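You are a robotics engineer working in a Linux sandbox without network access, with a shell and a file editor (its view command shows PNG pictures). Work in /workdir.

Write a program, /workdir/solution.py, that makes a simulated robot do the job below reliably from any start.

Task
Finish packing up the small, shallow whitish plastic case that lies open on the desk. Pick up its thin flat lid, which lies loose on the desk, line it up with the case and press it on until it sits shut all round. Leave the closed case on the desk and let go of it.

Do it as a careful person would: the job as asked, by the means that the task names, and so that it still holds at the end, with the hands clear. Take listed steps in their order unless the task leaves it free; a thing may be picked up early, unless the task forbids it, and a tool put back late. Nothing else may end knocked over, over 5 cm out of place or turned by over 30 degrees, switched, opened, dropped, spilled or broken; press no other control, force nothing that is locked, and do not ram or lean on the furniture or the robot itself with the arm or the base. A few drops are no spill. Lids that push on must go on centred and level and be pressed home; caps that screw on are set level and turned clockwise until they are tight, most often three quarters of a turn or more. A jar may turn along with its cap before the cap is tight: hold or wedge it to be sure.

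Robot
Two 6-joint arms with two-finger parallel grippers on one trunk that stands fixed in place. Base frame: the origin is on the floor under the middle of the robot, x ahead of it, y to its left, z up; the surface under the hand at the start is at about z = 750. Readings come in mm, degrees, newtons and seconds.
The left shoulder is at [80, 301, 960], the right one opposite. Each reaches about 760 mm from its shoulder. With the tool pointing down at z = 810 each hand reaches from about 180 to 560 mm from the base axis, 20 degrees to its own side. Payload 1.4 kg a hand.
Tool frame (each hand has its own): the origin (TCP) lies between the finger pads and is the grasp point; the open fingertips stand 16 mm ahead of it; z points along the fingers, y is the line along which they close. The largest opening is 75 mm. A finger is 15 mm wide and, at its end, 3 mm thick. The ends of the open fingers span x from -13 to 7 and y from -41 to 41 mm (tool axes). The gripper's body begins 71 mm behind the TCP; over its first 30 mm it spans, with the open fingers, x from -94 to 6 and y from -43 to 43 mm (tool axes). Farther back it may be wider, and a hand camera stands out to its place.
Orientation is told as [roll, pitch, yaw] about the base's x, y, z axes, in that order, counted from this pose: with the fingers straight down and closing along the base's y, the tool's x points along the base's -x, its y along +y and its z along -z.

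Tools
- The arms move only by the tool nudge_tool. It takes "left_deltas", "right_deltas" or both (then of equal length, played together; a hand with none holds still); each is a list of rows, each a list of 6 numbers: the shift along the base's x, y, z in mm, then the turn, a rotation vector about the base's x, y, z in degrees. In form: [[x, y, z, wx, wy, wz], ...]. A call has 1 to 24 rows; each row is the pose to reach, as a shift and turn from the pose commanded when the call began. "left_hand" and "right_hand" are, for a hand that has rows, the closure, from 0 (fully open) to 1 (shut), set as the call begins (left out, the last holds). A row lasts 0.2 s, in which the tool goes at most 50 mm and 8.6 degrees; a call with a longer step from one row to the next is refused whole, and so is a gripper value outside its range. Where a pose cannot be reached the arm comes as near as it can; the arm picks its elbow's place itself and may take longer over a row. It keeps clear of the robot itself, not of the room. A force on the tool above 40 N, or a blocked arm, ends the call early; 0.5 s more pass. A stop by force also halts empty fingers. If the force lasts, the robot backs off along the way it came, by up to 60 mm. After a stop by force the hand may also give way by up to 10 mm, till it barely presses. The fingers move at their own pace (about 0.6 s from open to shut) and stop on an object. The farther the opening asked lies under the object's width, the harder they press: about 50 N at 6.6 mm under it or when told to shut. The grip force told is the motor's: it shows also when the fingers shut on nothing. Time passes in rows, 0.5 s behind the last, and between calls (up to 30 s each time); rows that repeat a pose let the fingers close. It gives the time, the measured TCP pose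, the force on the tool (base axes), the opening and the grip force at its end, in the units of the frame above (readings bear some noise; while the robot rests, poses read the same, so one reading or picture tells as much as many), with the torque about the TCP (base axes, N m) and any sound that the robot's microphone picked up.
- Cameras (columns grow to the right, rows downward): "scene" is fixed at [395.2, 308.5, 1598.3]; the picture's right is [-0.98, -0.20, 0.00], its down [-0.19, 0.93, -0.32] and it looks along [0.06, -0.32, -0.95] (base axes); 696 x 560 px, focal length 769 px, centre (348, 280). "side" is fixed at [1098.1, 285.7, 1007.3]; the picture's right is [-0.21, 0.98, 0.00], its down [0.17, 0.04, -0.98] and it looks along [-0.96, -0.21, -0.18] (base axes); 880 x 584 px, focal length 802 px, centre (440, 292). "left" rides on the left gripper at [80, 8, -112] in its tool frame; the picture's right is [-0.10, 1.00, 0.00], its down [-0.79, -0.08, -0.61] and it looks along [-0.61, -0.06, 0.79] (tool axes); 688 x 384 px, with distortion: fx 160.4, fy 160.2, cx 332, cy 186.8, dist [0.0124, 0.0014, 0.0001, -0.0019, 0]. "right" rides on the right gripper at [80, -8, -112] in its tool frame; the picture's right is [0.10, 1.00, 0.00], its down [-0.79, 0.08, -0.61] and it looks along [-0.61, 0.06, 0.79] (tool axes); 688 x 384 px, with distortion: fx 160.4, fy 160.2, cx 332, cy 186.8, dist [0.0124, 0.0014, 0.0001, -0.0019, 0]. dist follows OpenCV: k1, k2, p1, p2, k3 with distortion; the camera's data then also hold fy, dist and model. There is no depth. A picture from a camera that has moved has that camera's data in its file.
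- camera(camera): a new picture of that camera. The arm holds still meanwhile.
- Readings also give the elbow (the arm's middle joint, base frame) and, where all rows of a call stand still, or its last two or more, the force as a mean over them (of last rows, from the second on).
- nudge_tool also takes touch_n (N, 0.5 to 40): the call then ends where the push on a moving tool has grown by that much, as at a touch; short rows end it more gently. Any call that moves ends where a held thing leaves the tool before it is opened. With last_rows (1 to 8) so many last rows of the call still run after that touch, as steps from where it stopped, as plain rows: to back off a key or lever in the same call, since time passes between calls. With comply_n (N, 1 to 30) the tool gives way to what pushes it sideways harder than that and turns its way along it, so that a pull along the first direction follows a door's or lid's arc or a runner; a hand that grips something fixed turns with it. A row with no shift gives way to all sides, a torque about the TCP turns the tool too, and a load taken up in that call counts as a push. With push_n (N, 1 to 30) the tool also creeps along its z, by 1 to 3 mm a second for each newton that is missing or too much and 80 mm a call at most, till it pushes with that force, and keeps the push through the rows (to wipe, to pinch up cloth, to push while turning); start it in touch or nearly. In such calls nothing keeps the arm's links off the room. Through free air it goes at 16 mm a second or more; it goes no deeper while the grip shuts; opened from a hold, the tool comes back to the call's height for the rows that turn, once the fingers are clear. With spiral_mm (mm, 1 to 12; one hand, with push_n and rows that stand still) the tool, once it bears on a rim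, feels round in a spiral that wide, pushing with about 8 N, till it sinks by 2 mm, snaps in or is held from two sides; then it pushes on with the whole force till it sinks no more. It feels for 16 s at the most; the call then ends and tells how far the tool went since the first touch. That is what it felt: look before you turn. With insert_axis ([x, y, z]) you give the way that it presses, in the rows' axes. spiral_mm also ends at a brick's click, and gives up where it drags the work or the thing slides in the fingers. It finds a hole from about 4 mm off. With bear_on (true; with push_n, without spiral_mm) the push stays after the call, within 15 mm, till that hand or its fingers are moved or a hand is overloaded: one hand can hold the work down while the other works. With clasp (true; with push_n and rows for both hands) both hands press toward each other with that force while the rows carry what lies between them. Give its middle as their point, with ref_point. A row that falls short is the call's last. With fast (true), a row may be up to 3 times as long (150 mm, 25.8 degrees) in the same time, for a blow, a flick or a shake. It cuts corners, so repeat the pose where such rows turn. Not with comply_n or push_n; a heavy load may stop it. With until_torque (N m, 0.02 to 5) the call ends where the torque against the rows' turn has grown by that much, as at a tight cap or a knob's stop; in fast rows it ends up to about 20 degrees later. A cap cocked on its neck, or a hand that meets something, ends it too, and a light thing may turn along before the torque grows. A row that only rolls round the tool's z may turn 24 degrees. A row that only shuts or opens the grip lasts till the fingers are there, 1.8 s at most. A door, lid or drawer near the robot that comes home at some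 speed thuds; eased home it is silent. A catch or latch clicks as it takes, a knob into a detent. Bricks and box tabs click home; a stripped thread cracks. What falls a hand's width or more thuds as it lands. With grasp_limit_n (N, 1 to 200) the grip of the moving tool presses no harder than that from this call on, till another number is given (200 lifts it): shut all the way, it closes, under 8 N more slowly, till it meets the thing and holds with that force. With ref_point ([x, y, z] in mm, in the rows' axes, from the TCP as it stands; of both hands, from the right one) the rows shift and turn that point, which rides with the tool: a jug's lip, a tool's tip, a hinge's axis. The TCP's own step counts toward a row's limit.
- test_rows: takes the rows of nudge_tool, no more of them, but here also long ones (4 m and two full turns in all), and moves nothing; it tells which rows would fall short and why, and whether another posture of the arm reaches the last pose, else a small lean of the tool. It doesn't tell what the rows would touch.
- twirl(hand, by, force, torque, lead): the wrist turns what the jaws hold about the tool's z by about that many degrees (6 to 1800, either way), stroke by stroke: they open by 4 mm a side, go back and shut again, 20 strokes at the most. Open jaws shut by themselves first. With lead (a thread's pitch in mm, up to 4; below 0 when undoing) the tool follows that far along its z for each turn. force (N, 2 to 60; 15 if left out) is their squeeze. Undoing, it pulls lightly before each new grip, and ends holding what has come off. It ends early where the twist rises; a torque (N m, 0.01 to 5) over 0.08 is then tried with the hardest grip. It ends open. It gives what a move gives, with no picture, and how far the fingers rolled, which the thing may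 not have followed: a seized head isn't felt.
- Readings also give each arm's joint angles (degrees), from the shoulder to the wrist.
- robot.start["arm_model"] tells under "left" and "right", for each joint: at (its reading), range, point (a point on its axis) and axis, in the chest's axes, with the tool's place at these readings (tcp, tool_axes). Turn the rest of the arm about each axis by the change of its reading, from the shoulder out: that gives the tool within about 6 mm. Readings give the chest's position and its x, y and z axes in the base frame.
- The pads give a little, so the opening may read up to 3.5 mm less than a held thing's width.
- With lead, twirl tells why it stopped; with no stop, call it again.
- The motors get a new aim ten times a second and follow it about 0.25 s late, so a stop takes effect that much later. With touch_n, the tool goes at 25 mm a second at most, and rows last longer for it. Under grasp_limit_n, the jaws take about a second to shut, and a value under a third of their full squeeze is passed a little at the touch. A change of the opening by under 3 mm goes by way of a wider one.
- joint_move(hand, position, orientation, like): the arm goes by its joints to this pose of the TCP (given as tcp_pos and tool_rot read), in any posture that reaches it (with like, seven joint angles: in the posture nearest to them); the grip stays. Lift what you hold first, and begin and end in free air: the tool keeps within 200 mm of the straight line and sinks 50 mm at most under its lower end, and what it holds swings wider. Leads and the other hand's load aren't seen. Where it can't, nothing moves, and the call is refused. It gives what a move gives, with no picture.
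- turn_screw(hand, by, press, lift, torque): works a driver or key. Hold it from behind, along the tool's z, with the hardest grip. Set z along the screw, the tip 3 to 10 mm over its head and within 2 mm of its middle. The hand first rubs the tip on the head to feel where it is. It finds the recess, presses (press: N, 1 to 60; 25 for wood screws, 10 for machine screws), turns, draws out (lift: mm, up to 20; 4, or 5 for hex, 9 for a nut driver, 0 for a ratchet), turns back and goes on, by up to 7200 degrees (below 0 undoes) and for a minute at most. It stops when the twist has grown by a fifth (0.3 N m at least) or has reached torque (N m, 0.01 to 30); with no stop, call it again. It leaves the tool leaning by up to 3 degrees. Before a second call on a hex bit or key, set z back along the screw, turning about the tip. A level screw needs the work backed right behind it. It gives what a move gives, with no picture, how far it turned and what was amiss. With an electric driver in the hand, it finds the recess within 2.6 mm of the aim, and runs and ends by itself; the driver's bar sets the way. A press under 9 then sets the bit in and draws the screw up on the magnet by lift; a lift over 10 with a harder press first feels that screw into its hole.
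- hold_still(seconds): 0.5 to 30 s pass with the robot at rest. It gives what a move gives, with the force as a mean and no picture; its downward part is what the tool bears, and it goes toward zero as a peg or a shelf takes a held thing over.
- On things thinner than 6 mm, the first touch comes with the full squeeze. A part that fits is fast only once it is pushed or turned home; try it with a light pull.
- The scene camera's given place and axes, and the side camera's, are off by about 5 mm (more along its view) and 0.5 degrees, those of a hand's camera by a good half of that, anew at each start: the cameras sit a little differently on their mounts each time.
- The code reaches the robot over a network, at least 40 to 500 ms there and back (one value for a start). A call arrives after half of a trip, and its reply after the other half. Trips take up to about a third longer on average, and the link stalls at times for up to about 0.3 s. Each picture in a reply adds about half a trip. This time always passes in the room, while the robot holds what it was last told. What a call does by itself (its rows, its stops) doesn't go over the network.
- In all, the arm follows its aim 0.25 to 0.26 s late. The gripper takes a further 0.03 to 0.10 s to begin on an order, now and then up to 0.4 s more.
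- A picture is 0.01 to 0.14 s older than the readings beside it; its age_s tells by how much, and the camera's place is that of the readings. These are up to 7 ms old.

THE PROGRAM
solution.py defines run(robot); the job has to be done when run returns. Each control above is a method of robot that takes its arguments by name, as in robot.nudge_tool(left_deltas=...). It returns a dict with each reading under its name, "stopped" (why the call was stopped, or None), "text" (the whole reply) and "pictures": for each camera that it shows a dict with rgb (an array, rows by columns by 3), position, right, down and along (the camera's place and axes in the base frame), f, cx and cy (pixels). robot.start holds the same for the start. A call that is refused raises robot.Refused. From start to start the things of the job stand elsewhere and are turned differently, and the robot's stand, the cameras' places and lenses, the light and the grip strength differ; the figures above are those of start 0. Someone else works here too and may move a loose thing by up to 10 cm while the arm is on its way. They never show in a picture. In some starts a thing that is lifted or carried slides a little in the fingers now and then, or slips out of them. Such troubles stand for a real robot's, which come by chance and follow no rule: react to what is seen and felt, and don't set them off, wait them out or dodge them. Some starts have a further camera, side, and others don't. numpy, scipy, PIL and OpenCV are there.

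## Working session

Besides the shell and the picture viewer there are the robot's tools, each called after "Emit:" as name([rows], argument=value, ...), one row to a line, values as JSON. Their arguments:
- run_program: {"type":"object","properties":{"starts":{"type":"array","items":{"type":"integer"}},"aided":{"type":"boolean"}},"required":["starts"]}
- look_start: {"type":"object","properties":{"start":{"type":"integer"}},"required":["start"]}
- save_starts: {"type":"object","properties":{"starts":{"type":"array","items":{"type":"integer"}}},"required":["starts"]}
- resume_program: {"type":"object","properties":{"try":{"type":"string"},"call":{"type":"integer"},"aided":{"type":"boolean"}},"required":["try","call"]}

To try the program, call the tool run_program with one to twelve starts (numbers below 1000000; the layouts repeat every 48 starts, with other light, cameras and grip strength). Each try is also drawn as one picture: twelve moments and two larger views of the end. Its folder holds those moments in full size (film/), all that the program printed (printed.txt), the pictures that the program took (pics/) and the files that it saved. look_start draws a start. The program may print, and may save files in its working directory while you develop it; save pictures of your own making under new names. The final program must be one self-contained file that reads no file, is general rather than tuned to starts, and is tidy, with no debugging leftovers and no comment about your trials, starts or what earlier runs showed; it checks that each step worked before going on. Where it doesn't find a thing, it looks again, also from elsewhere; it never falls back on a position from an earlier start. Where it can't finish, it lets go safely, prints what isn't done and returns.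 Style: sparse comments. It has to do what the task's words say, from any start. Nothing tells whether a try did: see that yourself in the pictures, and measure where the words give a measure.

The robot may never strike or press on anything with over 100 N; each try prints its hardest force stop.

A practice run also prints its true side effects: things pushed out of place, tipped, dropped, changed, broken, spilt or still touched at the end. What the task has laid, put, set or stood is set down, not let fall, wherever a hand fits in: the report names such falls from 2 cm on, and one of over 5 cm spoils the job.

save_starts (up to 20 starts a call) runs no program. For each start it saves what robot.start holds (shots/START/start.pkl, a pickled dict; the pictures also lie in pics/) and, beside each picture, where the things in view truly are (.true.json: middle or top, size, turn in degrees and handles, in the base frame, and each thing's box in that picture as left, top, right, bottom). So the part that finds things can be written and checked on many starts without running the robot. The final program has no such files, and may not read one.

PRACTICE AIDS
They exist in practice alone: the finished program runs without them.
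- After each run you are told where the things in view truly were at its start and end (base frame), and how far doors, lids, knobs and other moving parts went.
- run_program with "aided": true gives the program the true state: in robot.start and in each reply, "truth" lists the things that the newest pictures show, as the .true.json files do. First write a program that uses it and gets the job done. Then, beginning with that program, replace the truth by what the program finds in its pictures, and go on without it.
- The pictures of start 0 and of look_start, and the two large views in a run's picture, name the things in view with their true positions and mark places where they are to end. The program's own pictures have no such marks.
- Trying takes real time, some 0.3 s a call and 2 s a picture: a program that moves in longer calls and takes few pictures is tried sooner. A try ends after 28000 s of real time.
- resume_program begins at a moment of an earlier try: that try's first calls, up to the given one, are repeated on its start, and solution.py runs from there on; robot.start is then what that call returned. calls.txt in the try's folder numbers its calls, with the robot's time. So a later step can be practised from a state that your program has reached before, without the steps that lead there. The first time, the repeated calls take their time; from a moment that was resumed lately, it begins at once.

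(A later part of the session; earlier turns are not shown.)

View /workdir/v/c.png

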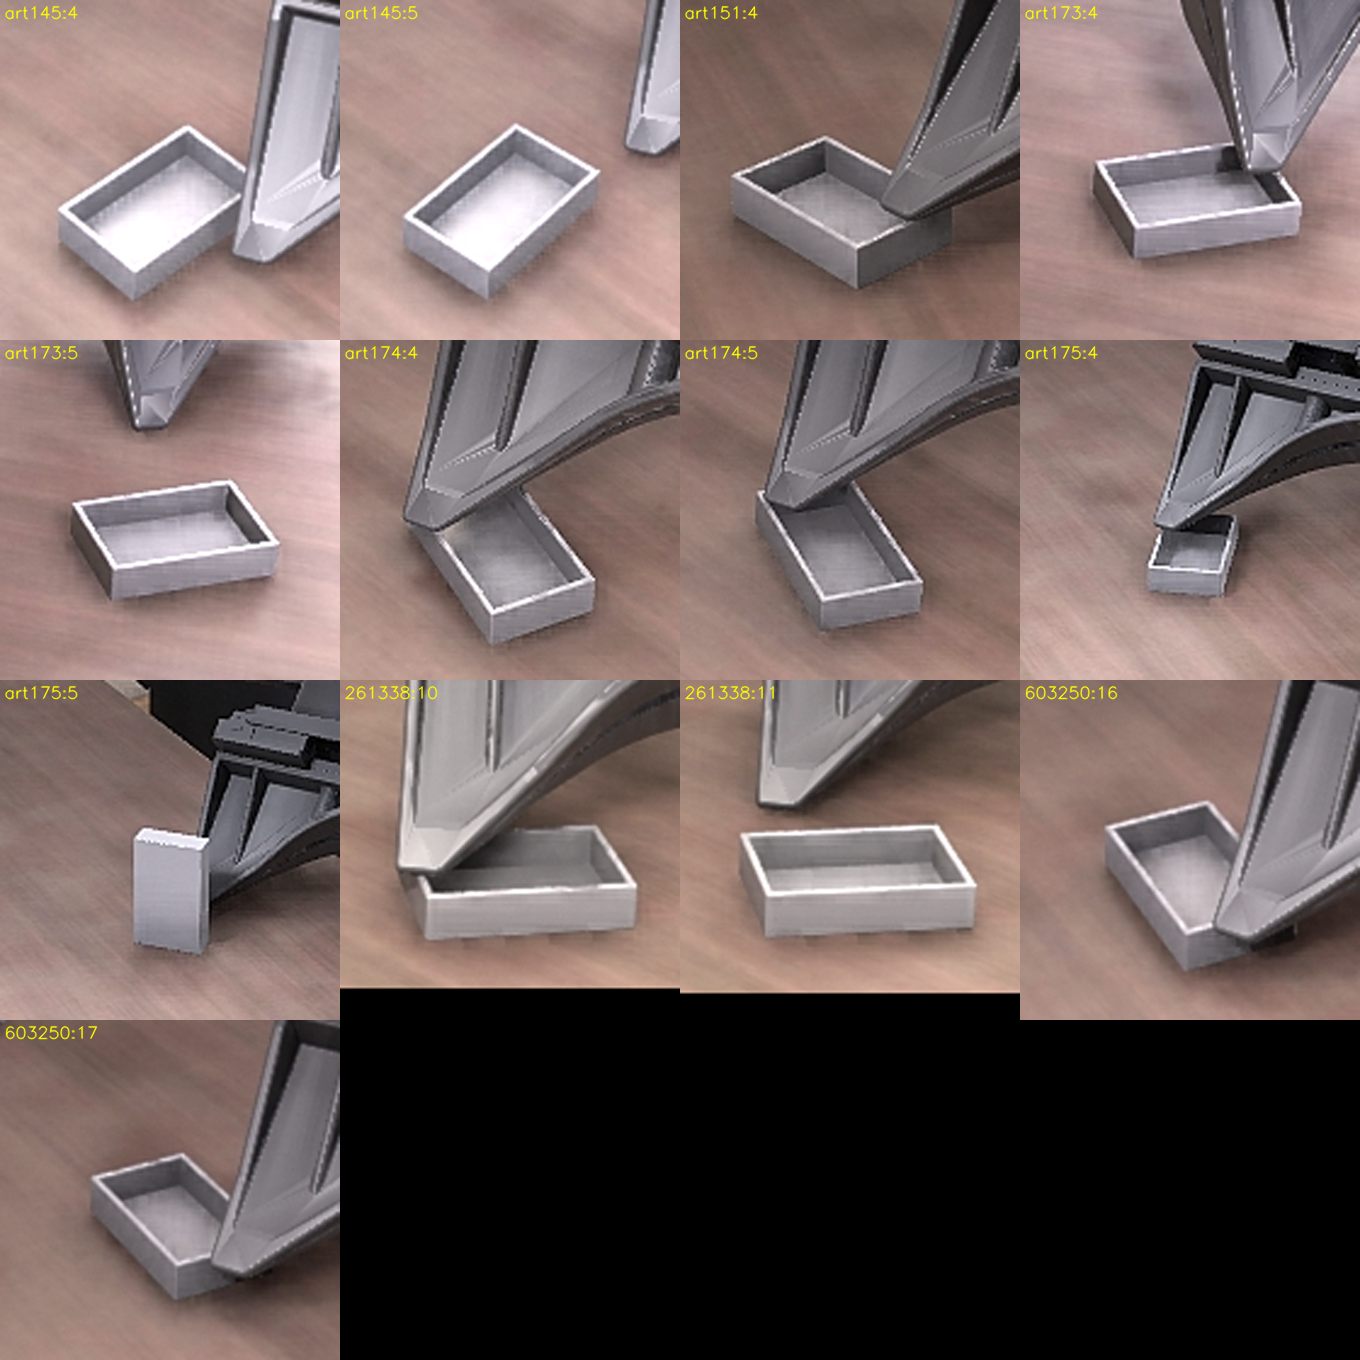

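```bash
cd /workdir && cp p3.py bak/p3_rim_drag_failed.py && cp bak/p3_floor_drag.py p3.py && cat build.sh && wc -l p1.py p2.py p3.py && cat p1.py
```

```text
#!/bin/sh
cd /workdir
if [ "$1" = final ]; then cat p1.py p2.py p3.py | grep -v '#D$' > solution.py; else cat p1.py p2.py p3.py dev.py > solution.py; fi
cat p1.py p2.py p3.py | grep -v '#D$' > sol.py
  301 p1.py
  225 p2.py
  636 p3.py
 1162 total
"""Closes the small plastic case: brings it within easy reach, sets the lid on level and presses it home."""
import re
from collections import namedtuple
from itertools import product

import cv2
import numpy as np
from scipy.ndimage import map_coordinates
from scipy.optimize import least_squares
from scipy.spatial.transform import Rotation
from scipy.special import ndtr

# Lengths are in mm, angles in degrees. A thing's pose is that of the middle of its top, x along its length.
Shape = namedtuple("Shape", "name length width height wall")
LID = Shape("lid", 60.0, 36.0, 5.0, 0.0)
CASE = Shape("case", 56.0, 34.0, 12.0, 2.0)
DESK = 750.0
UP = np.array([0.0, 0.0, 1.0])
ALL_YAWS = range(0, 180, 5)


class Setback(Exception):
    """A step did not work; the scene has to be looked at anew."""


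# ---------------------------------------------------------------- geometry

def pose(p=(0, 0, 0), w=(0, 0, 0)):
    p, w = np.broadcast_arrays(np.asarray(p, float), np.asarray(w, float))
    T = np.zeros(p.shape[:-1] + (4, 4))
    T[..., :3, :3] = Rotation.from_rotvec(np.radians(w).reshape(-1, 3)).as_matrix().reshape(p.shape + (3,))
    T[..., :3, 3] = p
    T[..., 3, 3] = 1
    return T


def vec(*parts):
    return np.stack(np.broadcast_arrays(*parts), -1).astype(float)


def grid(*axes):
    return vec(*np.meshgrid(*axes, indexing="ij")).reshape(-1, len(axes))


def place(T):
    return T[..., :3, 3]


def turn(T):
    R = T[..., :3, :3]
    return np.degrees(Rotation.from_matrix(R.reshape(-1, 3, 3)).as_rotvec()).reshape(R.shape[:-1])


def heading(T):
    return np.degrees(np.arctan2(T[..., 1, 0], T[..., 0, 0]))


def wrap(angle, period=360):
    return (angle + period / 2) % period - period / 2


def apart(A, B):
    return np.linalg.norm((place(A) - place(B))[..., :2], axis=-1)


def apply(T, points):
    return points @ np.swapaxes(T[..., :3, :3], -1, -2) + T[..., None, :3, 3]


def between(A, B):
    """Shift and rotation vector, in the base's axes, that lead from A to B."""
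    return np.concatenate([place(B) - place(A), turn(B @ np.linalg.inv(A))], -1)


def moved(T, step):
    step = np.asarray(step, float)
    out = pose(w=step[..., 3:]) @ T
    out[..., :3, 3] = place(T) + step[..., :3]
    return out


def raised(T, height):
    return pose(vec(0, 0, height)) @ T


def lying(shape, x, y, yaw):
    return pose(vec(x, y, DESK + shape.height), vec(0, 0, yaw))


def flat(shape, T):
    return lying(shape, *place(T)[:2], heading(T))


def slope(T):
    return np.degrees(np.arccos(np.clip(T[..., 2, 2], -1, 1)))


def corners(shape, margin=0.0):
    x, y = shape.length / 2 + margin, shape.width / 2 + margin
    return grid([-x, x], [-y, y], [0, -shape.height])


def outline(shape, step=4):
    """Points round the top (along the middle of the rim, if there is one) and their outward normals."""
    points, normals = [], []
    for normal in vec([1, -1, 0, 0], [0, 0, 1, -1], 0):
        size, run = (shape.length, shape.width) if normal[0] else (shape.width, shape.length)
        count = int((run - 2 * shape.wall - 3) // step)
        for s in (np.arange(count) - (count - 1) / 2) * step:
            points.append(normal * (size - shape.wall) / 2 + np.cross(UP, normal) * s)
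            normals.append(normal)
    return np.array(points), np.array(normals)


# ---------------------------------------------------------------- vision

PATCH = vec(*np.meshgrid(np.arange(-26, 27), np.arange(-14, 15)), 0)


def contrast(shape, inside, middle, outside, from_outside):
    """About 1 on a rim that is brighter than the wall in view, or on a bright plate's edge; else 0 or less."""
    bright, dark = (middle, outside if from_outside else inside) if shape.wall else (inside, outside)
    return np.tanh((bright - dark) / (0.06 * (bright + dark) + 3))


class View:
    def __init__(self, picture, correction=np.eye(4)):
        self.rgb = picture["rgb"].astype(np.float32)
        self.white = np.maximum(1.3 * self.rgb[..., 2] - 0.3 * self.rgb[..., 0], 0)
        axes = np.array([picture["right"], picture["down"], picture["along"]]).T
        self.pose = correction @ pose(picture["position"], turn(axes))
        self.focal = np.array([picture["f"], picture.get("fy", picture["f"])])
        self.centre = np.array([picture["cx"], picture["cy"]])
        self.dist = picture.get("dist", np.zeros(5))

    def project(self, points):
        q = (points - place(self.pose)) @ self.pose[:3, :3]
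        x, y = (np.clip(q[..., i] / np.maximum(q[..., 2], 1e-3), -5, 5) for i in (0, 1))
        k1, k2, p1, p2, k3 = self.dist
        r = x * x + y * y
        return self.centre + self.focal * vec(x * k + 2 * p1 * x * y + p2 * (r + 2 * x * x),
                                              y * k + p1 * (r + 2 * y * y) + 2 * p2 * x * y)

    def sample(self, points, image):
        uv = self.project(points).astype(np.float32)
        return cv2.remap(image, uv[..., 0], uv[..., 1], cv2.INTER_LINEAR)

    def uncovered(self, points, covers):
        seen = np.ones(len(points), bool)
        for cover in covers:
            hull = cv2.convexHull(self.project(cover).astype(np.float32))
            seen &= [cv2.pointPolygonTest(hull, tuple(uv), True) < -3 for uv in self.project(points).tolist()]
        return seen

    def sweep(self, shape, frame, radius, yaws=ALL_YAWS, count=1):
        """The likeliest poses of the shape in the frame's x-y plane, with their merits up to 1."""
        half = int(radius + shape.length * 0.6)
        span = np.arange(-half, half + 1.0)
        plan = self.sample(apply(frame, vec(span, span[:, None], 0)), self.white)
        beyond = np.hypot(span, span[:, None]) > radius
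        reach = 3 if shape.wall else 2
        found = []
        for yaw in yaws:
            turned = cv2.warpAffine(plan, cv2.getRotationMatrix2D((half, half), float(yaw), 1), plan.shape)
            eye = place(np.linalg.inv(frame @ pose(w=UP * yaw)) @ self.pose)
            total, worst = 0, 1
            for axis, size, run in ((1, shape.length, shape.width), (0, shape.width, shape.length)):
                order = 1 if axis else -1
                along, across = (1, int(run) - 7)[::order], (3, 1)[::order]
                image = cv2.blur(turned, across)
                for sign in (1, -1):
                    inside, outside = np.roll(image, sign * reach, axis), np.roll(image, -sign * reach, axis)
                    edge = cv2.blur(contrast(shape, inside, image, outside, sign * eye[1 - axis] > size / 2), along)
                    edge = cv2.dilate(edge, np.ones(across[::-1], np.uint8))
                    edge = np.roll(edge, -sign * int((size - shape.wall) / 2), axis)
                    total, worst = total + edge, np.minimum(worst, edge)
            merit = (total / 4 + worst) / 2
            merit[beyond] = -1
            for _ in range(count):
                _, best, _, (u, v) = cv2.minMaxLoc(cv2.GaussianBlur(merit, (3, 3), 0.5))
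                cv2.circle(merit, (u, v), 20, -1, -1)
                found.append((best, frame @ pose(w=UP * yaw) @ pose([u - half, v - half, 0])))
        kept = []
        for merit, T in sorted(found, key=lambda f: -f[0]):
            if all(apart(T, other) > 20 for _, other in kept):
                kept.append((merit, T))
        return kept[:count]

    def sweeps(self, shape, frames, radius, yaws=range(-12, 13, 4)):
        return sorted((self.sweep(shape, frame, radius, yaws)[0] for frame in frames), key=lambda f: -f[0])

    def edges(self, shape, T, points, normals, reach):
        """Where the outline really runs near the points: pixels, unit normals and weights."""
        uv = self.project(apply(T, points))
        along = self.project(apply(T, points + np.cross(UP, normals))) - uv
        across = along[:, ::-1] * [1, -1] / np.linalg.norm(along, axis=1, keepdims=True)
        scale = ((self.project(apply(T, points + normals)) - uv) * across).sum(1)
        across *= np.sign(scale)[:, None]
        offsets = np.arange(-reach - 3, reach + 3.01, 0.1)
        at = (uv[:, None, None] + offsets[:, None, None] * across[:, None, None]
              + np.linspace(-1.5, 1.5, 4)[:, None] * along[:, None, None])
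        profiles = map_coordinates(self.white, [at[..., 1], at[..., 0]], order=3, mode="nearest").mean(2)
        windows = np.lib.stride_tricks.sliding_window_view(profiles, 61, axis=1)
        d = np.linspace(-3, 3, 61)
        shifts, weights = [], []
        facing_eye = ((place(np.linalg.inv(T) @ self.pose) - points) * normals).sum(1) > 0
        for window, px, from_outside in zip(windows, np.abs(scale), facing_eye):
            if shape.wall:
                a, b = ndtr((d + px * shape.wall / 2) / 0.8), ndtr((d - px * shape.wall / 2) / 0.8)
                basis = vec(1 - a, a - b, b)
                levels = window @ np.linalg.pinv(basis).T
                ridge = a - b - (a - b).mean()
                first = max(0, (window @ ridge).argmax() - 10)
                best = first + ((window - levels @ basis.T) ** 2).sum(1)[first:first + 21].argmin()
                levels = levels[best]
            else:
                best = (window[:, 25] - window[:, 35]).argmax()
                levels = window[best, [15, 30, 45]]
            shifts.append(offsets[best + 30])
            weights.append(np.clip(contrast(shape, *np.maximum(levels, 0), from_outside), 0, 1))
        return uv + np.array(shifts)[:, None] * across, across, np.array(weights)

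    def fit(self, shape, start, spread, prior=None, covers=(), reaches=(3, 2, 1.5, 1)):
        """Refines a pose; spread tells how far it may lie from the prior, in the thing's own axes."""
        prior = start if prior is None else prior
        every, outward = outline(shape)
        offset = np.linalg.inv(prior) @ start
        x = np.r_[place(offset), turn(offset)]
        for reach in reaches:
            T = prior @ pose(x[:3], x[3:])
            seen = self.uncovered(apply(T, every), covers)
            if seen.sum() < 6:
                return T, 0.0
            pixels, across, weights = self.edges(shape, T, every[seen], outward[seen], reach)

            def misfit(x):
                error = self.project(apply(prior @ pose(x[:3], x[3:]), every[seen])) - pixels
                return (error * across).sum(1)

            x = x + least_squares(lambda dx: np.r_[misfit(x + dx) * weights, 0.3 * (x + dx) / spread], np.zeros(6),
                                  loss="soft_l1", f_scale=0.3, ftol=1e-4).x
        return prior @ pose(x[:3], x[3:]), float(np.mean(weights * (np.abs(misfit(x)) < 0.7)))

    def unevenness(self, T):
        """How far the brightness within a lid's outline departs from smooth shading."""
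        x, y, _ = np.moveaxis(PATCH, -1, 0)
        patch = self.sample(apply(T, PATCH), self.white)
        smooth = vec(1, x, y, x * x, x * y, y * y)
        rest = patch - smooth @ np.linalg.lstsq(smooth.reshape(-1, 6), patch.ravel(), rcond=None)[0]
        return cv2.GaussianBlur(rest, (0, 0), 0.8).std() / (patch.mean() + 1)

    def pale(self, T):
        patch = self.sample(apply(T, PATCH), self.rgb)
        return np.percentile(patch.min(-1) / (patch.max(-1) + 1), 30) > 0.62

    def things(self, frame, radius):
        """The lid and the open case, as far as they show within radius of the frame."""
        found = {}
        for merit, T in self.sweep(LID, frame, radius, count=4):
            if merit > 0.8 and self.pale(T):
                rim, case = self.sweep(CASE, raised(T, CASE.height - LID.height), 16, range(-6, 7, 3))[0]
                if rim + 8 * min(self.unevenness(T), 0.04) > 0.72:
                    found.setdefault(CASE, case)
                elif merit > 0.88:
                    found.setdefault(LID, T)
        return found


class DeskMap:
    """How much room there is at each place of the desk, told by its colour in the scene picture."""
    CELL = 2.0

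    def __init__(self, view, things):
        self.origin = np.array([150.0, -450.0])
        self.things = things
        self.cells = vec(*np.meshgrid(np.arange(150, 900, self.CELL), np.arange(-450, 450, self.CELL),
                                      indexing="ij"), DESK)
        r, g, b = np.log(cv2.GaussianBlur(view.sample(self.cells, view.rgb), (0, 0), 2) + 8).transpose(2, 0, 1)
        colour = vec(r - b, g - (r + b) / 2, (r + g + b) / 3)
        nearest = np.min([np.linalg.norm(self.cells - place(T), axis=-1) for T in things.values()], 0)
        shown = view.sample(self.cells, np.ones_like(view.white)) > 0.99
        ring = shown & (nearest > 45) & (nearest < 75)
        usual = np.median(colour[ring if ring.any() else shown], 0)
        bare = (np.abs(colour - usual) < [0.11, 0.035, 0.6]).all(-1).astype(np.uint8)
        _, labels = cv2.connectedComponents(cv2.medianBlur(bare, 7))
        self.bare = labels == 1 + np.bincount(labels.ravel(), minlength=2)[1:].argmax()
        hull = cv2.fillConvexPoly(np.zeros_like(bare), cv2.convexHull(np.argwhere(self.bare)[:, ::-1]), 1)
        self.desk = cv2.erode(hull, np.ones((9, 9), np.uint8)) > 0

    def distance(self, points, ignored, edge_too):
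        """From the points to the nearest thing on the desk but the ignored ones, or to the desk's edge."""
        blocked = self.desk & ~self.bare
        for shape in ignored:
            local = apply(np.linalg.inv(self.things[shape]), self.cells)
            blocked &= (np.abs(local[..., :2]) > [shape.length / 2 + 14, shape.width / 2 + 14]).any(-1)
        if edge_too:
            blocked |= ~self.desk
        room = cv2.distanceTransform((~blocked).astype(np.uint8), cv2.DIST_L2, 5) * self.CELL
        index = np.moveaxis((points[..., :2] - self.origin) / self.CELL, -1, 0)
        return map_coordinates(room, index.reshape(2, -1), order=0, mode="nearest").reshape(index.shape[1:])
```

```bash
cd /workdir && cat p2.py
```

```text
# ---------------------------------------------------------------- arms

TIP = np.array([5.0, 0.0, 16.0])
FINGERS_DOWN = pose(w=(0, 180, 0))
WIDEST = 75.0
JOINT_STIFFNESS = np.array([80.0, 80.0, 80.0, 10.0, 10.0, 10.0])  # N m / rad
JOINT_FRICTION = np.array([0.2, 0.75, 0.35, 0.35, 0.3, 0.3])  # how far each joint trails its command
LEAST_ELBOW_BEND = 28.0


def aim(azimuth, tilt, roll=0):
    """Hand turned to the azimuth, its fingers leaning that way by tilt."""
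    return pose(w=vec(0, 0, azimuth)) @ pose(w=vec(0, -tilt, 0)) @ pose(w=vec(0, 0, roll)) @ FINGERS_DOWN


def line(poses, pace, turning=None):
    """The poses, with more between them so that no step is longer than pace or turns by more than turning."""
    turning = turning or min(6, pace / 1.5)
    rows = poses[:1]
    for goal in poses[1:]:
        step = between(rows[-1], goal)
        count = int(max(np.linalg.norm(step[:3]) / pace, np.linalg.norm(step[3:]) / turning)) + 1
        rows += list(moved(rows[-1], np.linspace(0, 1, count + 1)[1:, None] * step))
    return np.array(rows)


def damped_step(J, error):
    return np.degrees(np.linalg.solve(J @ np.swapaxes(J, -1, -2) + 100 * np.eye(6), J @ error[..., None]))[..., 0]


class Link:
    def __init__(self, robot):
        self.robot = robot
        self.state = robot.start
        self.snapped = False

    def call(self, name, **arguments):
        try:
            reply = getattr(self.robot, name)(**arguments)
        except self.robot.Refused as refusal:
            raise Setback(f"{name} was refused: {refusal}")
        self.state = {**self.state, **reply}
        for sound in re.findall("snap|pop", str(reply.get("heard"))):
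            self.snapped = sound == "snap"
        dbg_call(name, arguments, self.state)  #D
        return reply


class Arm:
    """Hand poses are those of the point between the fingertips, corrected by what the hand's camera saw."""

    def __init__(self, link, side):
        self.link, self.side = link, side
        model = link.state["arm_model"][side]
        chest = pose(link.state["chest position"], turn(np.array(link.state["chest axes"]).T))
        self.used = np.linalg.norm(model["axis"], axis=1) > 0.5
        self.axes = np.array(model["axis"])[self.used] @ chest[:3, :3].T
        self.axes /= np.linalg.norm(self.axes, axis=1, keepdims=True)
        self.pivots = apply(chest, np.array(model["point"])[self.used])
        self.zero = np.array(model["at"])[self.used]
        self.limits = np.array(model["range"])[self.used].T + [[2], [-2]]
        self.limits[0, 2] = LEAST_ELBOW_BEND
        self.home = chest @ pose(model["tcp"], turn(np.array(model["tool_axes"]).T)) @ pose(TIP)
        outward = 35 if side == "left" else -35
        self.rest = pose([*self.pivots[0, :2], DESK + 190], UP * outward) @ pose([260, 0, 0]) @ aim(0, 5)
        self.command = self.reading
        self.lean = np.eye(4)
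        self.rise = 0.0
        self.failures = 0

    def read(self, name):
        return self.link.state[f"{self.side}_{name}"]

    @property
    def reading(self):
        angles = Rotation.from_euler("xyz", self.read("tool_rot"), degrees=True).as_rotvec()
        return pose(self.read("tcp_pos"), np.degrees(angles)) @ FINGERS_DOWN @ pose(TIP)

    @property
    def hand(self):
        return raised(self.reading, self.rise) @ self.lean

    def as_read(self, T):
        return raised(T, -self.rise) @ np.linalg.inv(self.lean)

    def view(self):
        picture = self.link.call("camera", camera=self.side)["pictures"][self.side]
        return View(picture, self.hand @ np.linalg.inv(self.reading))

    def believes(self, shape, seen):
        """Whether the readings can be so far off that the thing seen lies on the desk."""
        uncorrected = self.reading @ np.linalg.inv(self.hand) @ seen
        return slope(uncorrected) < 12 and abs(place(uncorrected)[2] - DESK - shape.height) < 32

    def learn(self, shape, seen):
        """Corrects the hand's pose so that the thing seen lies level on the desk, and returns its pose."""
        hand = self.hand
        relative = np.linalg.inv(hand) @ seen
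        axis = np.cross(seen[:3, 2], UP)
        hand = moved(hand, np.r_[0, 0, 0, np.degrees(axis)])
        self.lean = pose(w=turn(np.linalg.inv(self.reading) @ hand))
        self.rise += DESK + shape.height - place(hand @ relative)[2]
        return self.hand @ relative

    def forward(self, q):
        T, axes, pivots = np.broadcast_to(np.eye(4), q.shape[:-1] + (4, 4)), [], []
        for axis, pivot, angle in zip(self.axes, self.pivots, np.moveaxis(q - self.zero, -1, 0)):
            axes.append(T[..., :3, :3] @ axis)
            pivots.append(T[..., :3, :3] @ pivot + place(T))
            T = T @ pose(pivot, axis * angle[..., None]) @ pose(-pivot)
        T, axes = T @ self.home, np.stack(axes, -2)
        return T, np.cross(axes, place(T)[..., None, :] - np.stack(pivots, -2)), axes

    def inverse(self, T, rounds=60):
        q = np.zeros(T.shape[:-2] + (6,)) + self.zero
        for _ in range(rounds):
            at, shifts, axes = self.forward(q)
            error = between(at, T) * np.repeat([1, np.radians(200)], 3)
            if np.abs(error).max() < 0.01:
                break
            J = np.concatenate([shifts, 200 * axes], -1)
            step = damped_step(J, error)
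            stopped = np.where(step > 0, q >= self.limits[1], q <= self.limits[0])
            if stopped.any():
                step = damped_step(J * ~stopped[..., None], error)
            step /= np.maximum(1, np.abs(step).max(-1, keepdims=True) / 20)
            q = np.clip(q + step, *self.limits)
        return q, np.linalg.norm(error, axis=-1)

    def bearing(self, T):
        x, y, _ = np.moveaxis(place(T) - self.pivots[0], -1, 0)
        return np.degrees(np.arctan2(y, x))

    def askew(self, T):
        """Angle between the way the hand faces and the arm's own direction."""
        return np.abs(wrap(np.degrees(np.arctan2(-T[..., 0, 1], T[..., 1, 1])) - self.bearing(T)))

    def outward(self, T, distance):
        return pose(place(pose(w=vec(0, 0, self.bearing(T))) @ pose([distance, 0, 0]))) @ T

    def reaches(self, T, margin, most_askew=100):
        fits = np.array(self.askew(T) < most_askew)
        if fits.any():
            fits[fits] = self.inverse(self.outward(self.as_read(T), margin)[fits], 20)[1] < 1
        return fits

    def play(self, rows, opening=None, **options):
        if opening is not None:
            options[f"{self.side}_hand"] = float(np.clip(1 - opening / WIDEST, 0, 1))
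        q, errors = self.inverse(np.array(rows))
        if errors.max() > 15 or np.abs(np.diff(q, axis=0, prepend=self.inverse(self.command)[0][None])).max() > 45:
            self.failures += 1
            raise Setback(f"the {self.side} arm does not reach")
        rows = line([self.command, *self.forward(q)[0]], 44, 7.5)[1:]
        for first in range(0, len(rows), 24):
            part = rows[first:first + 24]
            options[f"{self.side}_deltas"] = between(self.command @ pose(-TIP), part @ pose(-TIP)).tolist()
            reply = self.link.call("nudge_tool", **options)
            self.command = part[-1]
            dbg_arm(self)  #D
            if reply["stopped"]:
                self.command = self.reading
                raise Setback(f"the {self.side} arm was stopped: {reply['stopped']}")

    def move(self, *targets):
        rows = list(line([self.command, *map(self.as_read, targets)], 25))
        self.play(rows[1:] + rows[-1:])

    def guide(self, *targets, pace=8, push=0.0):
        """An exact move: the command leads each joint by its friction, and by enough to push straight down."""
        q = self.inverse(line([self.reading, *map(self.as_read, targets)], pace))[0]
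        lead = self.inverse(self.command)[0] - q[0]
        rows = []
        for at, step in zip(q[1:], np.diff(q, axis=0)):
            lead = np.clip(np.clip(lead, -JOINT_FRICTION, JOINT_FRICTION) + 6 * step, -JOINT_FRICTION, JOINT_FRICTION)
            rows.append(self.forward(at + lead + self.windup(at, push))[0])
        self.play(rows + rows[-1:])

    def touch_down(self, target):
        """Lowers the hand until something holds it up, and tells how far above the target that is."""
        for depth in (6, 12, 18):
            self.guide(raised(target, -depth), pace=5)
            height = place(self.hand)[2] - place(target)[2]
            if height > 3 - depth:
                break
        return height

    def windup(self, q, force):
        return np.degrees(self.forward(q)[1] @ (-force * UP) / 1000 / JOINT_STIFFNESS)

    def push_down(self, touching, force):
        q = self.inverse(touching)[0]
        self.move_joints(q + self.windup(q, force), least=5)

    def move_joints(self, q, least=1, **options):
        start = self.inverse(self.command)[0]
        path = self.forward(np.linspace(start, q, 21))[0]
        steps = between(path[:-1], path[1:])
        busiest = max(np.linalg.norm(steps[:, :3], axis=1).max() / 40, np.linalg.norm(steps[:, 3:], axis=1).max() / 7)
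        rows = list(self.forward(np.linspace(start, q, max(least, int(20 * busiest) + 1) + 1)[1:])[0])
        self.play(rows + rows[-1:], **options)

    def aloft(self, T, level=115):
        height = max(0, DESK + level - place(T)[2])
        return self.outward(raised(T, height), -0.5 * height)

    def travel(self, target, **options):
        """A long move with an empty hand, well above the desk."""
        if place(self.hand)[2] < DESK + 100:
            self.move(self.aloft(self.hand))
        self.move_joints(self.inverse(self.as_read(self.aloft(target)))[0], **options)
        if place(target)[2] < DESK + 115:
            self.move(target)

    def park(self):
        if np.linalg.norm(between(self.command, self.as_read(self.rest))) > 15:
            self.travel(self.rest)
        if np.linalg.norm(between(self.command, self.reading)) > 9:
            self.command = self.reading
            self.move(self.rest)

    def set_fingers(self, opening, **options):
        self.play([self.command] * 3, opening, **options)
```

```bash
cd /workdir && sed -n 1,330p p3.py
```

```text
# ---------------------------------------------------------------- planning

# quarter: quarter turns from the thing's length to the way the hand faces; ahead: fingertips past its middle
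Grip = namedtuple("Grip", "arm quarter tilt ahead")
Load = namedtuple("Load", "shape origin grip held")
LID_TILTS = np.arange(6.0, 27, 2)
CARRY_TILTS = np.arange(6.0, 46, 3)
STEEPEST = 48.0
FARTHEST_CARRY = 262.0
CARRY_HEIGHT = 42.0
CLEAR_HEIGHT = DESK + 48
DRAG_LENGTH = 64.0
# tilt, roll and how far past the thing's middle the fingertips come down
DRAG_LEANS = [(12, 0, 0), (28, 0, 3), (44, 0, 6), (49, 0, 6), (52, 30, 6), (56, 45, 6), (56, 45, 0), (60, 65, 0),
              (62, 90, 0), (66, 90, -8)]
# distance and inward azimuth from a shoulder, and the hand's tilt
SEARCH_POINTS = [(400, 45, 20), (400, 15, 20), (510, 8, 20), (615, 8, 42), (615, 22, 42), (510, 32, 20)]
LOOSE_FIT = [15, 15, 12, 3, 3, 8]
CAMERA = np.array([80.0, 0.0, -112.0]) - TIP


def facing(thing, quarter):
    return thing @ pose(w=vec(0, 0, 90 * quarter))


def holding(thing, grip):
    return facing(thing, grip.quarter) @ pose(vec(grip.ahead, 0, 0)) @ aim(0, grip.tilt)


def handier(thing, grip):
    """The thing's pose or the one half a turn from it, whichever suits the grip."""
    return min((thing, facing(thing, 2)), key=lambda T: grip.arm.askew(holding(T, grip)))


def thickness(shape, grip):
    return shape.length if grip.quarter % 2 else shape.width


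def approach_opening(shape, grip):
    return min(WIDEST, thickness(shape, grip) + 22)


def can_grip(thing, grip, margin):
    hand = holding(thing, grip)
    return grip.arm.reaches(raised(hand, -8), margin) & grip.arm.reaches(raised(hand, 60), margin / 2)


def can_seat(case, grip, margin):
    return grip.arm.reaches(holding(case, grip._replace(ahead=8)), margin, 70)


def refit(thing, grip, goal, margin):
    """The grip, leaning further if the thing or its goal turns out to lie farther off."""
    every = grip._replace(tilt=np.minimum(grip.tilt + np.arange(11), STEEPEST))
    reaching = can_grip(thing, every, 5)
    if not reaching.any():
        raise Setback("the planned grip does not reach")
    serving = sum(can_seat(goal, every, m) for m in (margin / 2, margin)) * (every.tilt <= grip.tilt + 7)
    return grip._replace(tilt=every.tilt[(reaching * (1 + serving)).argmax()])


def strain(arm, hand):
    askew = arm.askew(hand)
    return 0.08 * askew + 1.5 * np.maximum(0, askew - 70) + 3 * arm.failures


def crowding(desk, hand, opening, ignored):
    """Grows where the low parts of the hand would come near other things."""
    y = opening / 2
    points = apply(hand, np.array([[0, y, 0], [0, -y, 0], [0, y + 5, -30], [0, -y - 5, -30], CAMERA]))
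    lacking = np.maximum(0, [12, 12, 16, 16, 32] - desk.distance(points, ignored, False))
    return (lacking * np.clip((DESK + 62 - points[..., 2]) / 18, 0, 2)).sum(-1)


def grip_crowding(desk, shape, thing, grip):
    return crowding(desk, raised(holding(thing, grip), -shape.height), approach_opening(shape, grip), [shape])


def grips(arms, desk, shape, thing, tilts, margin):
    """Every way to take the thing, each with its cost."""
    found = []
    for arm in arms:
        for quarter in range(4):
            ahead = -np.clip(tilts - 36, 0, 12) * (0.5 if quarter % 2 else 1)
            every = Grip(arm, quarter, tilts, ahead)
            costs = tilts + strain(arm, holding(thing, every)) + grip_crowding(desk, shape, thing, every)
            costs += 15 * (shape == LID and quarter % 2)
            found += [(costs[i], Grip(arm, quarter, tilts[i], ahead[i]))
                      for i in np.flatnonzero(can_grip(thing, every, margin))]
    return sorted(found, key=lambda f: f[0])


def direct_grip(desk, lid_grips, case, margin):
    """The best grip on the lid that also serves to seat it where the case stands, with its cost."""
    options = []
    for cost, grip in lid_grips if desk.distance(place(case), desk.things, True) > 40 else ():
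        for flip in (0, 2):
            there = grip._replace(quarter=grip.quarter + flip)
            if can_seat(case, there, margin):
                hand = holding(case, there)
                options.append((cost + strain(grip.arm, hand)
                                + crowding(desk, hand, approach_opening(LID, grip), desk.things), grip))
    return min(options, key=lambda o: o[0], default=(np.inf, None))


def best_move(desk, shape, carry_grips, users, anchors, slack):
    """The grip and the free spot with which to bring a thing where one of the users' grips works well."""
    thing = desk.things[shape]
    other = desk.things[LID if shape == CASE else CASE]
    spots = lying(shape, *grid(np.arange(300, 700, 15), np.arange(-300, 320, 15)).T, 0)
    room = desk.distance(place(spots), desk.things, True)
    farthest = np.max([apart(spots, anchor) for anchor in anchors], 0)
    keep = (room > 50 - slack / 2) & (apart(spots, other) > 85 - slack) & (farthest < FARTHEST_CARRY + slack)
    spots, room, farthest = spots[keep], room[keep], farthest[keep]
    if not len(spots):
        return None
    way = place(thing) + np.linspace(0, 1, 12)[:, None, None] * (place(spots) - place(thing))
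    base = (0.03 * apart(spots, thing) + 0.04 * apart(spots, other) + 0.2 * np.maximum(0, 75 - room)
            + 0.2 * np.maximum(0, farthest - FARTHEST_CARRY + 40)
            + 0.5 * np.maximum(0, 40 - desk.distance(way, [shape], False)).mean(0))
    skews = np.arange(-40.0, 41, 20)[:, None]
    options = []
    for use_cost, user in users:
        goals = spots @ pose(w=vec(0, 0, user.arm.bearing(spots) + skews - 90 * user.quarter))
        useful = can_seat(goals, user, 25 - slack / 2)
        useful &= apart(goals, thing) + np.abs(wrap(heading(goals) - heading(thing), 180)) > 20
        goals, costs = goals[useful], (use_cost + base + 0.08 * np.abs(skews))[useful]
        for carry_cost, grip in carry_grips if len(goals) else ():
            for goal in (goals, facing(goals, 2)):
                total = (costs + 0.7 * carry_cost + 0.03 * np.abs(wrap(heading(goal) - heading(thing)))
                         + 0.6 * strain(grip.arm, holding(goal, grip)) + grip_crowding(desk, shape, goal, grip))
                total[~can_grip(goal, grip, 15)] = np.inf
                options.append((total.min(), grip, goal[total.argmin()]))
    cost, grip, goal = min(options, key=lambda o: o[0], default=(np.inf, None, None))
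    log("  cost", shape.name, round(cost, 1))  #D
    return None if np.isinf(cost) else (grip, goal)


def poker(arm):
    """A function that gives the hand's pose for setting the shut fingertips on a thing. Its lean only ever grows."""
    leans = list(DRAG_LEANS)

    def poke(thing):
        while leans:
            tilt, roll, ahead = leans[0]
            hand = arm.outward(pose(place(thing)) @ aim(arm.bearing(thing), tilt, roll), ahead)
            if arm.reaches(hand, 3 if tilt > 40 else 35):
                return hand
            leans.pop(0)
        raise Setback("the part is out of reach")

    return poke


def best_drag(arms, desk, shape):
    """The arm and the shift with which to draw a thing nearer, clear of other things."""
    thing, options = desk.things[shape], []
    for arm in arms:
        try:
            hand = raised(poker(arm)(thing), -shape.height)
        except Setback:
            continue
        shifts = place(pose(w=vec(0, 0, arm.bearing(thing) + np.arange(-70, 71, 10))) @ pose([-DRAG_LENGTH, 0, 0]))
        way = pose(np.linspace(0, 1, 7)[:, None, None] * shifts)
        ends = way[4] @ thing
        costs = (np.min([apart(ends, pose(other.pivots[0])) for other in arms], 0)
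                 + np.interp(slope(hand @ FINGERS_DOWN), [0, 49, 66], [0, 10, 80])
                 + crowding(desk, way @ hand, 0, [shape]).max(0) + 3 * arm.failures
                 + 2 * np.maximum(0, 50 - desk.distance(place(way[2:6] @ thing), [shape], True)).max(0))
        options.append((costs.min(), arm, pose(shifts[costs.argmin()])))
    if not options:
        raise Setback(f"the {shape.name} is out of reach")
    return min(options, key=lambda o: o[0])[1:]


def safe_stroke(case, bearing):
    """How far fingers that bear on the near rim can draw the case without tipping it over."""
    across = np.radians(bearing - heading(case))
    return 10 + 0.5 / max(abs(np.cos(across)) / CASE.length, abs(np.sin(across)) / CASE.width)


def next_aim(misses):
    """Where on the rim to aim the lid, given where it was aimed and where it landed without snapping in."""
    spots = grid(np.arange(-5, 5.1, 0.5), np.arange(-3, 3.1, 0.5))
    likelihood = np.exp(-((spots / [2.2, 1.2]) ** 2).sum(1))
    drift = np.zeros(2)
    for aimed, landed in misses:
        likelihood *= 1 - 0.85 * np.exp(-((spots - landed) ** 4).sum(1) / 16)
        drift += (landed - aimed) / (len(misses) + 0.7)
    return spots[likelihood.argmax()] - np.clip(drift, -3, 3)


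def downhill(T, distance):
    way = T[:3, 2] * [1, 1, 0]
    return pose(distance * way / np.linalg.norm(way))


def leanest(options, each):
    """The cheapest few options for each arm and quarter."""
    counts = {}
    for option in options:
        counts.setdefault(option[1][:2], []).append(option)
    return [option for group in counts.values() for option in group[:4 * each:4]]


# ---------------------------------------------------------------- finding things with a hand's camera

def spot(view, shape, about):
    """The pose of the thing if it shows beyond doubt anywhere round about, else None."""
    rough = [f for z in (0, -12, 12) for f in view.sweep(shape, raised(flat(shape, about), z), 160, count=2)]
    for merit, T in sorted(rough, key=lambda f: -f[0])[:4]:
        T, quality = view.fit(shape, T, LOOSE_FIT)
        if (merit > 0.6 and quality > 0.82 and slope(T) < 12 and abs(place(T)[2] - DESK - shape.height) < 35
                and view.pale(T) and view.unevenness(T) < (0.3 if shape.wall else 0.03)):
            return flat(shape, T)
    return None


def sight(arm, view, shape, guess, radius):
    """The pose of a thing that lies on the desk near the guess, or None."""
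    across = arm.hand[:3, 1]
    fits = [view.fit(shape, guess, LOOSE_FIT)]
    for heights, pitches, rolls, extra in (([-9, 0, 9], [-4, 0, 4], [0], 0), ([-16, -8, 0, 8, 16], [-6, 0, 6], [-6, 0, 6], 15)):
        frames = [moved(guess, np.r_[UP * z, across * pitch + np.cross(UP, across) * roll])
                  for z, pitch, roll in grid(heights, pitches, rolls)]
        rough = view.sweeps(shape, frames, radius + extra)
        fits += [view.fit(shape, T, LOOSE_FIT, flat(shape, T)) for _, T in rough[:2]]
        plausible = [(q, T) for T, q in fits if arm.believes(shape, T) and view.pale(T)]
        quality, seen = max(plausible, default=(0, guess), key=lambda f: f[0] - 0.005 * slope(f[1]))
        if not all(view.pale(T) for T, q in fits if q > 0.7): log("   !! NOT PALE")  #D
        log("  sight", shape.name, "rough", round(rough[0][0], 2), "q", round(quality, 2), place(seen), turn(seen))  #D
        if rough[0][0] > 0.7 and quality > 0.9:
            break
    return seen if quality > (0.55 if rough[0][0] > 0.55 else 0.7) else None


def sight_on_pile(view, guess):
    """The pose of a lid that rests on the case or leans against it, or None."""
    leans = [(0, 0, 0), (20, 0, 0), (-20, 0, 0), (0, 12, 0), (0, -12, 0)]
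    frames = [flat(LID, guess) @ pose(UP * z, lean) for z in (0, 7, 14) for lean in leans]
    rough = [guess] + [T for _, T in view.sweeps(LID, frames, 35, range(-20, 21, 5))[:3]]
    seen, quality = max((view.fit(LID, T, [15, 15, 12, 6, 6, 8]) for T in rough), key=lambda f: f[1])
    log("  sight pile", round(quality, 2), place(seen), turn(seen))  #D
    return seen if quality > 0.7 and slope(seen) < 45 else None


# ---------------------------------------------------------------- the job

class Job:
    def __init__(self, robot):
        self.link = Link(robot)
        self.arms = [Arm(self.link, side) for side in ("left", "right")]
        self.shut = False
        self.load = None
        self.last_lid = None
        self.desk = None
        self.origins = {}
        self.dragged = []
        self.moves = 0
        self.vain_searches = 0
        self.margin = 15.0

    def survey(self):
        for arm in self.arms:
            arm.park()
        view = View(self.link.call("camera", camera="scene")["pictures"]["scene"])
        things = view.things(lying(LID, 560, 50, 0), 330)
        log("survey", {s.name: np.r_[place(T), heading(T)] for s, T in things.items()})  #D
        return view, things

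    def search(self, things):
        """Looks over the desk with the hands' cameras for what the scene picture does not show."""
        things = dict(things)
        for arm, inward in zip(self.arms, (-1, 1)):
            for distance, azimuth, tilt in SEARCH_POINTS:
                azimuth = inward * (azimuth + 6 * self.vain_searches)
                above = pose([*arm.pivots[0, :2], DESK + 100], UP * azimuth) @ pose([distance, 0, 0])
                if len(things) == 2 or not arm.reaches(above @ aim(0, tilt), -20):
                    continue
                arm.travel(above @ aim(0, tilt), opening=WIDEST)
                view = arm.view()
                for shape in (LID, CASE):
                    if shape not in things and (seen := spot(view, shape, arm.outward(above, 30))) is not None:
                        things[shape] = seen
            arm.park()
        log("search", {s.name: np.r_[place(T), heading(T)] for s, T in things.items()})  #D
        if len(things) < 2:
            self.vain_searches += 1
            raise Setback("the lid or the case is not in sight")
        return things

    def locate(self, arm, view, shape, guess):
        seen = sight(arm, view, shape, guess, 30)
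        if seen is None and (rough := spot(view, shape, guess)) is not None:
            rough = facing(rough, 2 * round(wrap(heading(guess) - heading(rough)) / 180))
            seen = sight(arm, view, shape, flat(shape, rough), 15)
        return None if seen is None else arm.learn(shape, seen)

    def hover(self, arm, shape, thing, goal, heights, opening, piled=False):
        """Comes down over a thing in steps, looking before each. goal gives the hand's pose from the thing's."""
        expected = thing
        arm.travel(raised(goal(thing), heights[-1]), opening=opening)
        level, misses = 2, 0
        for _ in range(12):
            seen = sight_on_pile(arm.view(), thing) if piled else self.locate(arm, arm.view(), shape, thing)
            if seen is None and misses < 2:
                level, misses = 2 if level == 1 else 1, misses + 1
                arm.guide(raised(goal(thing), heights[level]), pace=12)
                continue
            if seen is None or apart(seen, expected) > 45:
                arm.failures += 1
                raise Setback(f"the {shape.name} is not where it was")
            thing = seen
            off = between(arm.hand, goal(thing))
            miss = np.hypot(*off[:2]) + abs(off[5])
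            log("  off", off, "level", level)  #D
            if level == 0 and miss < 7:
                return thing
            if miss < 25:
                level = max(0, level - 1)
            arm.guide(raised(goal(thing), heights[level]), pace=12)
        raise Setback(f"the hand does not settle over the {shape.name}")

    def pick(self, shape, thing, grip, goal):
        """Takes the thing from the desk. Returns its goal as the hand's camera has it."""
        arm, expected = grip.arm, thing

        def shifted(T):
```

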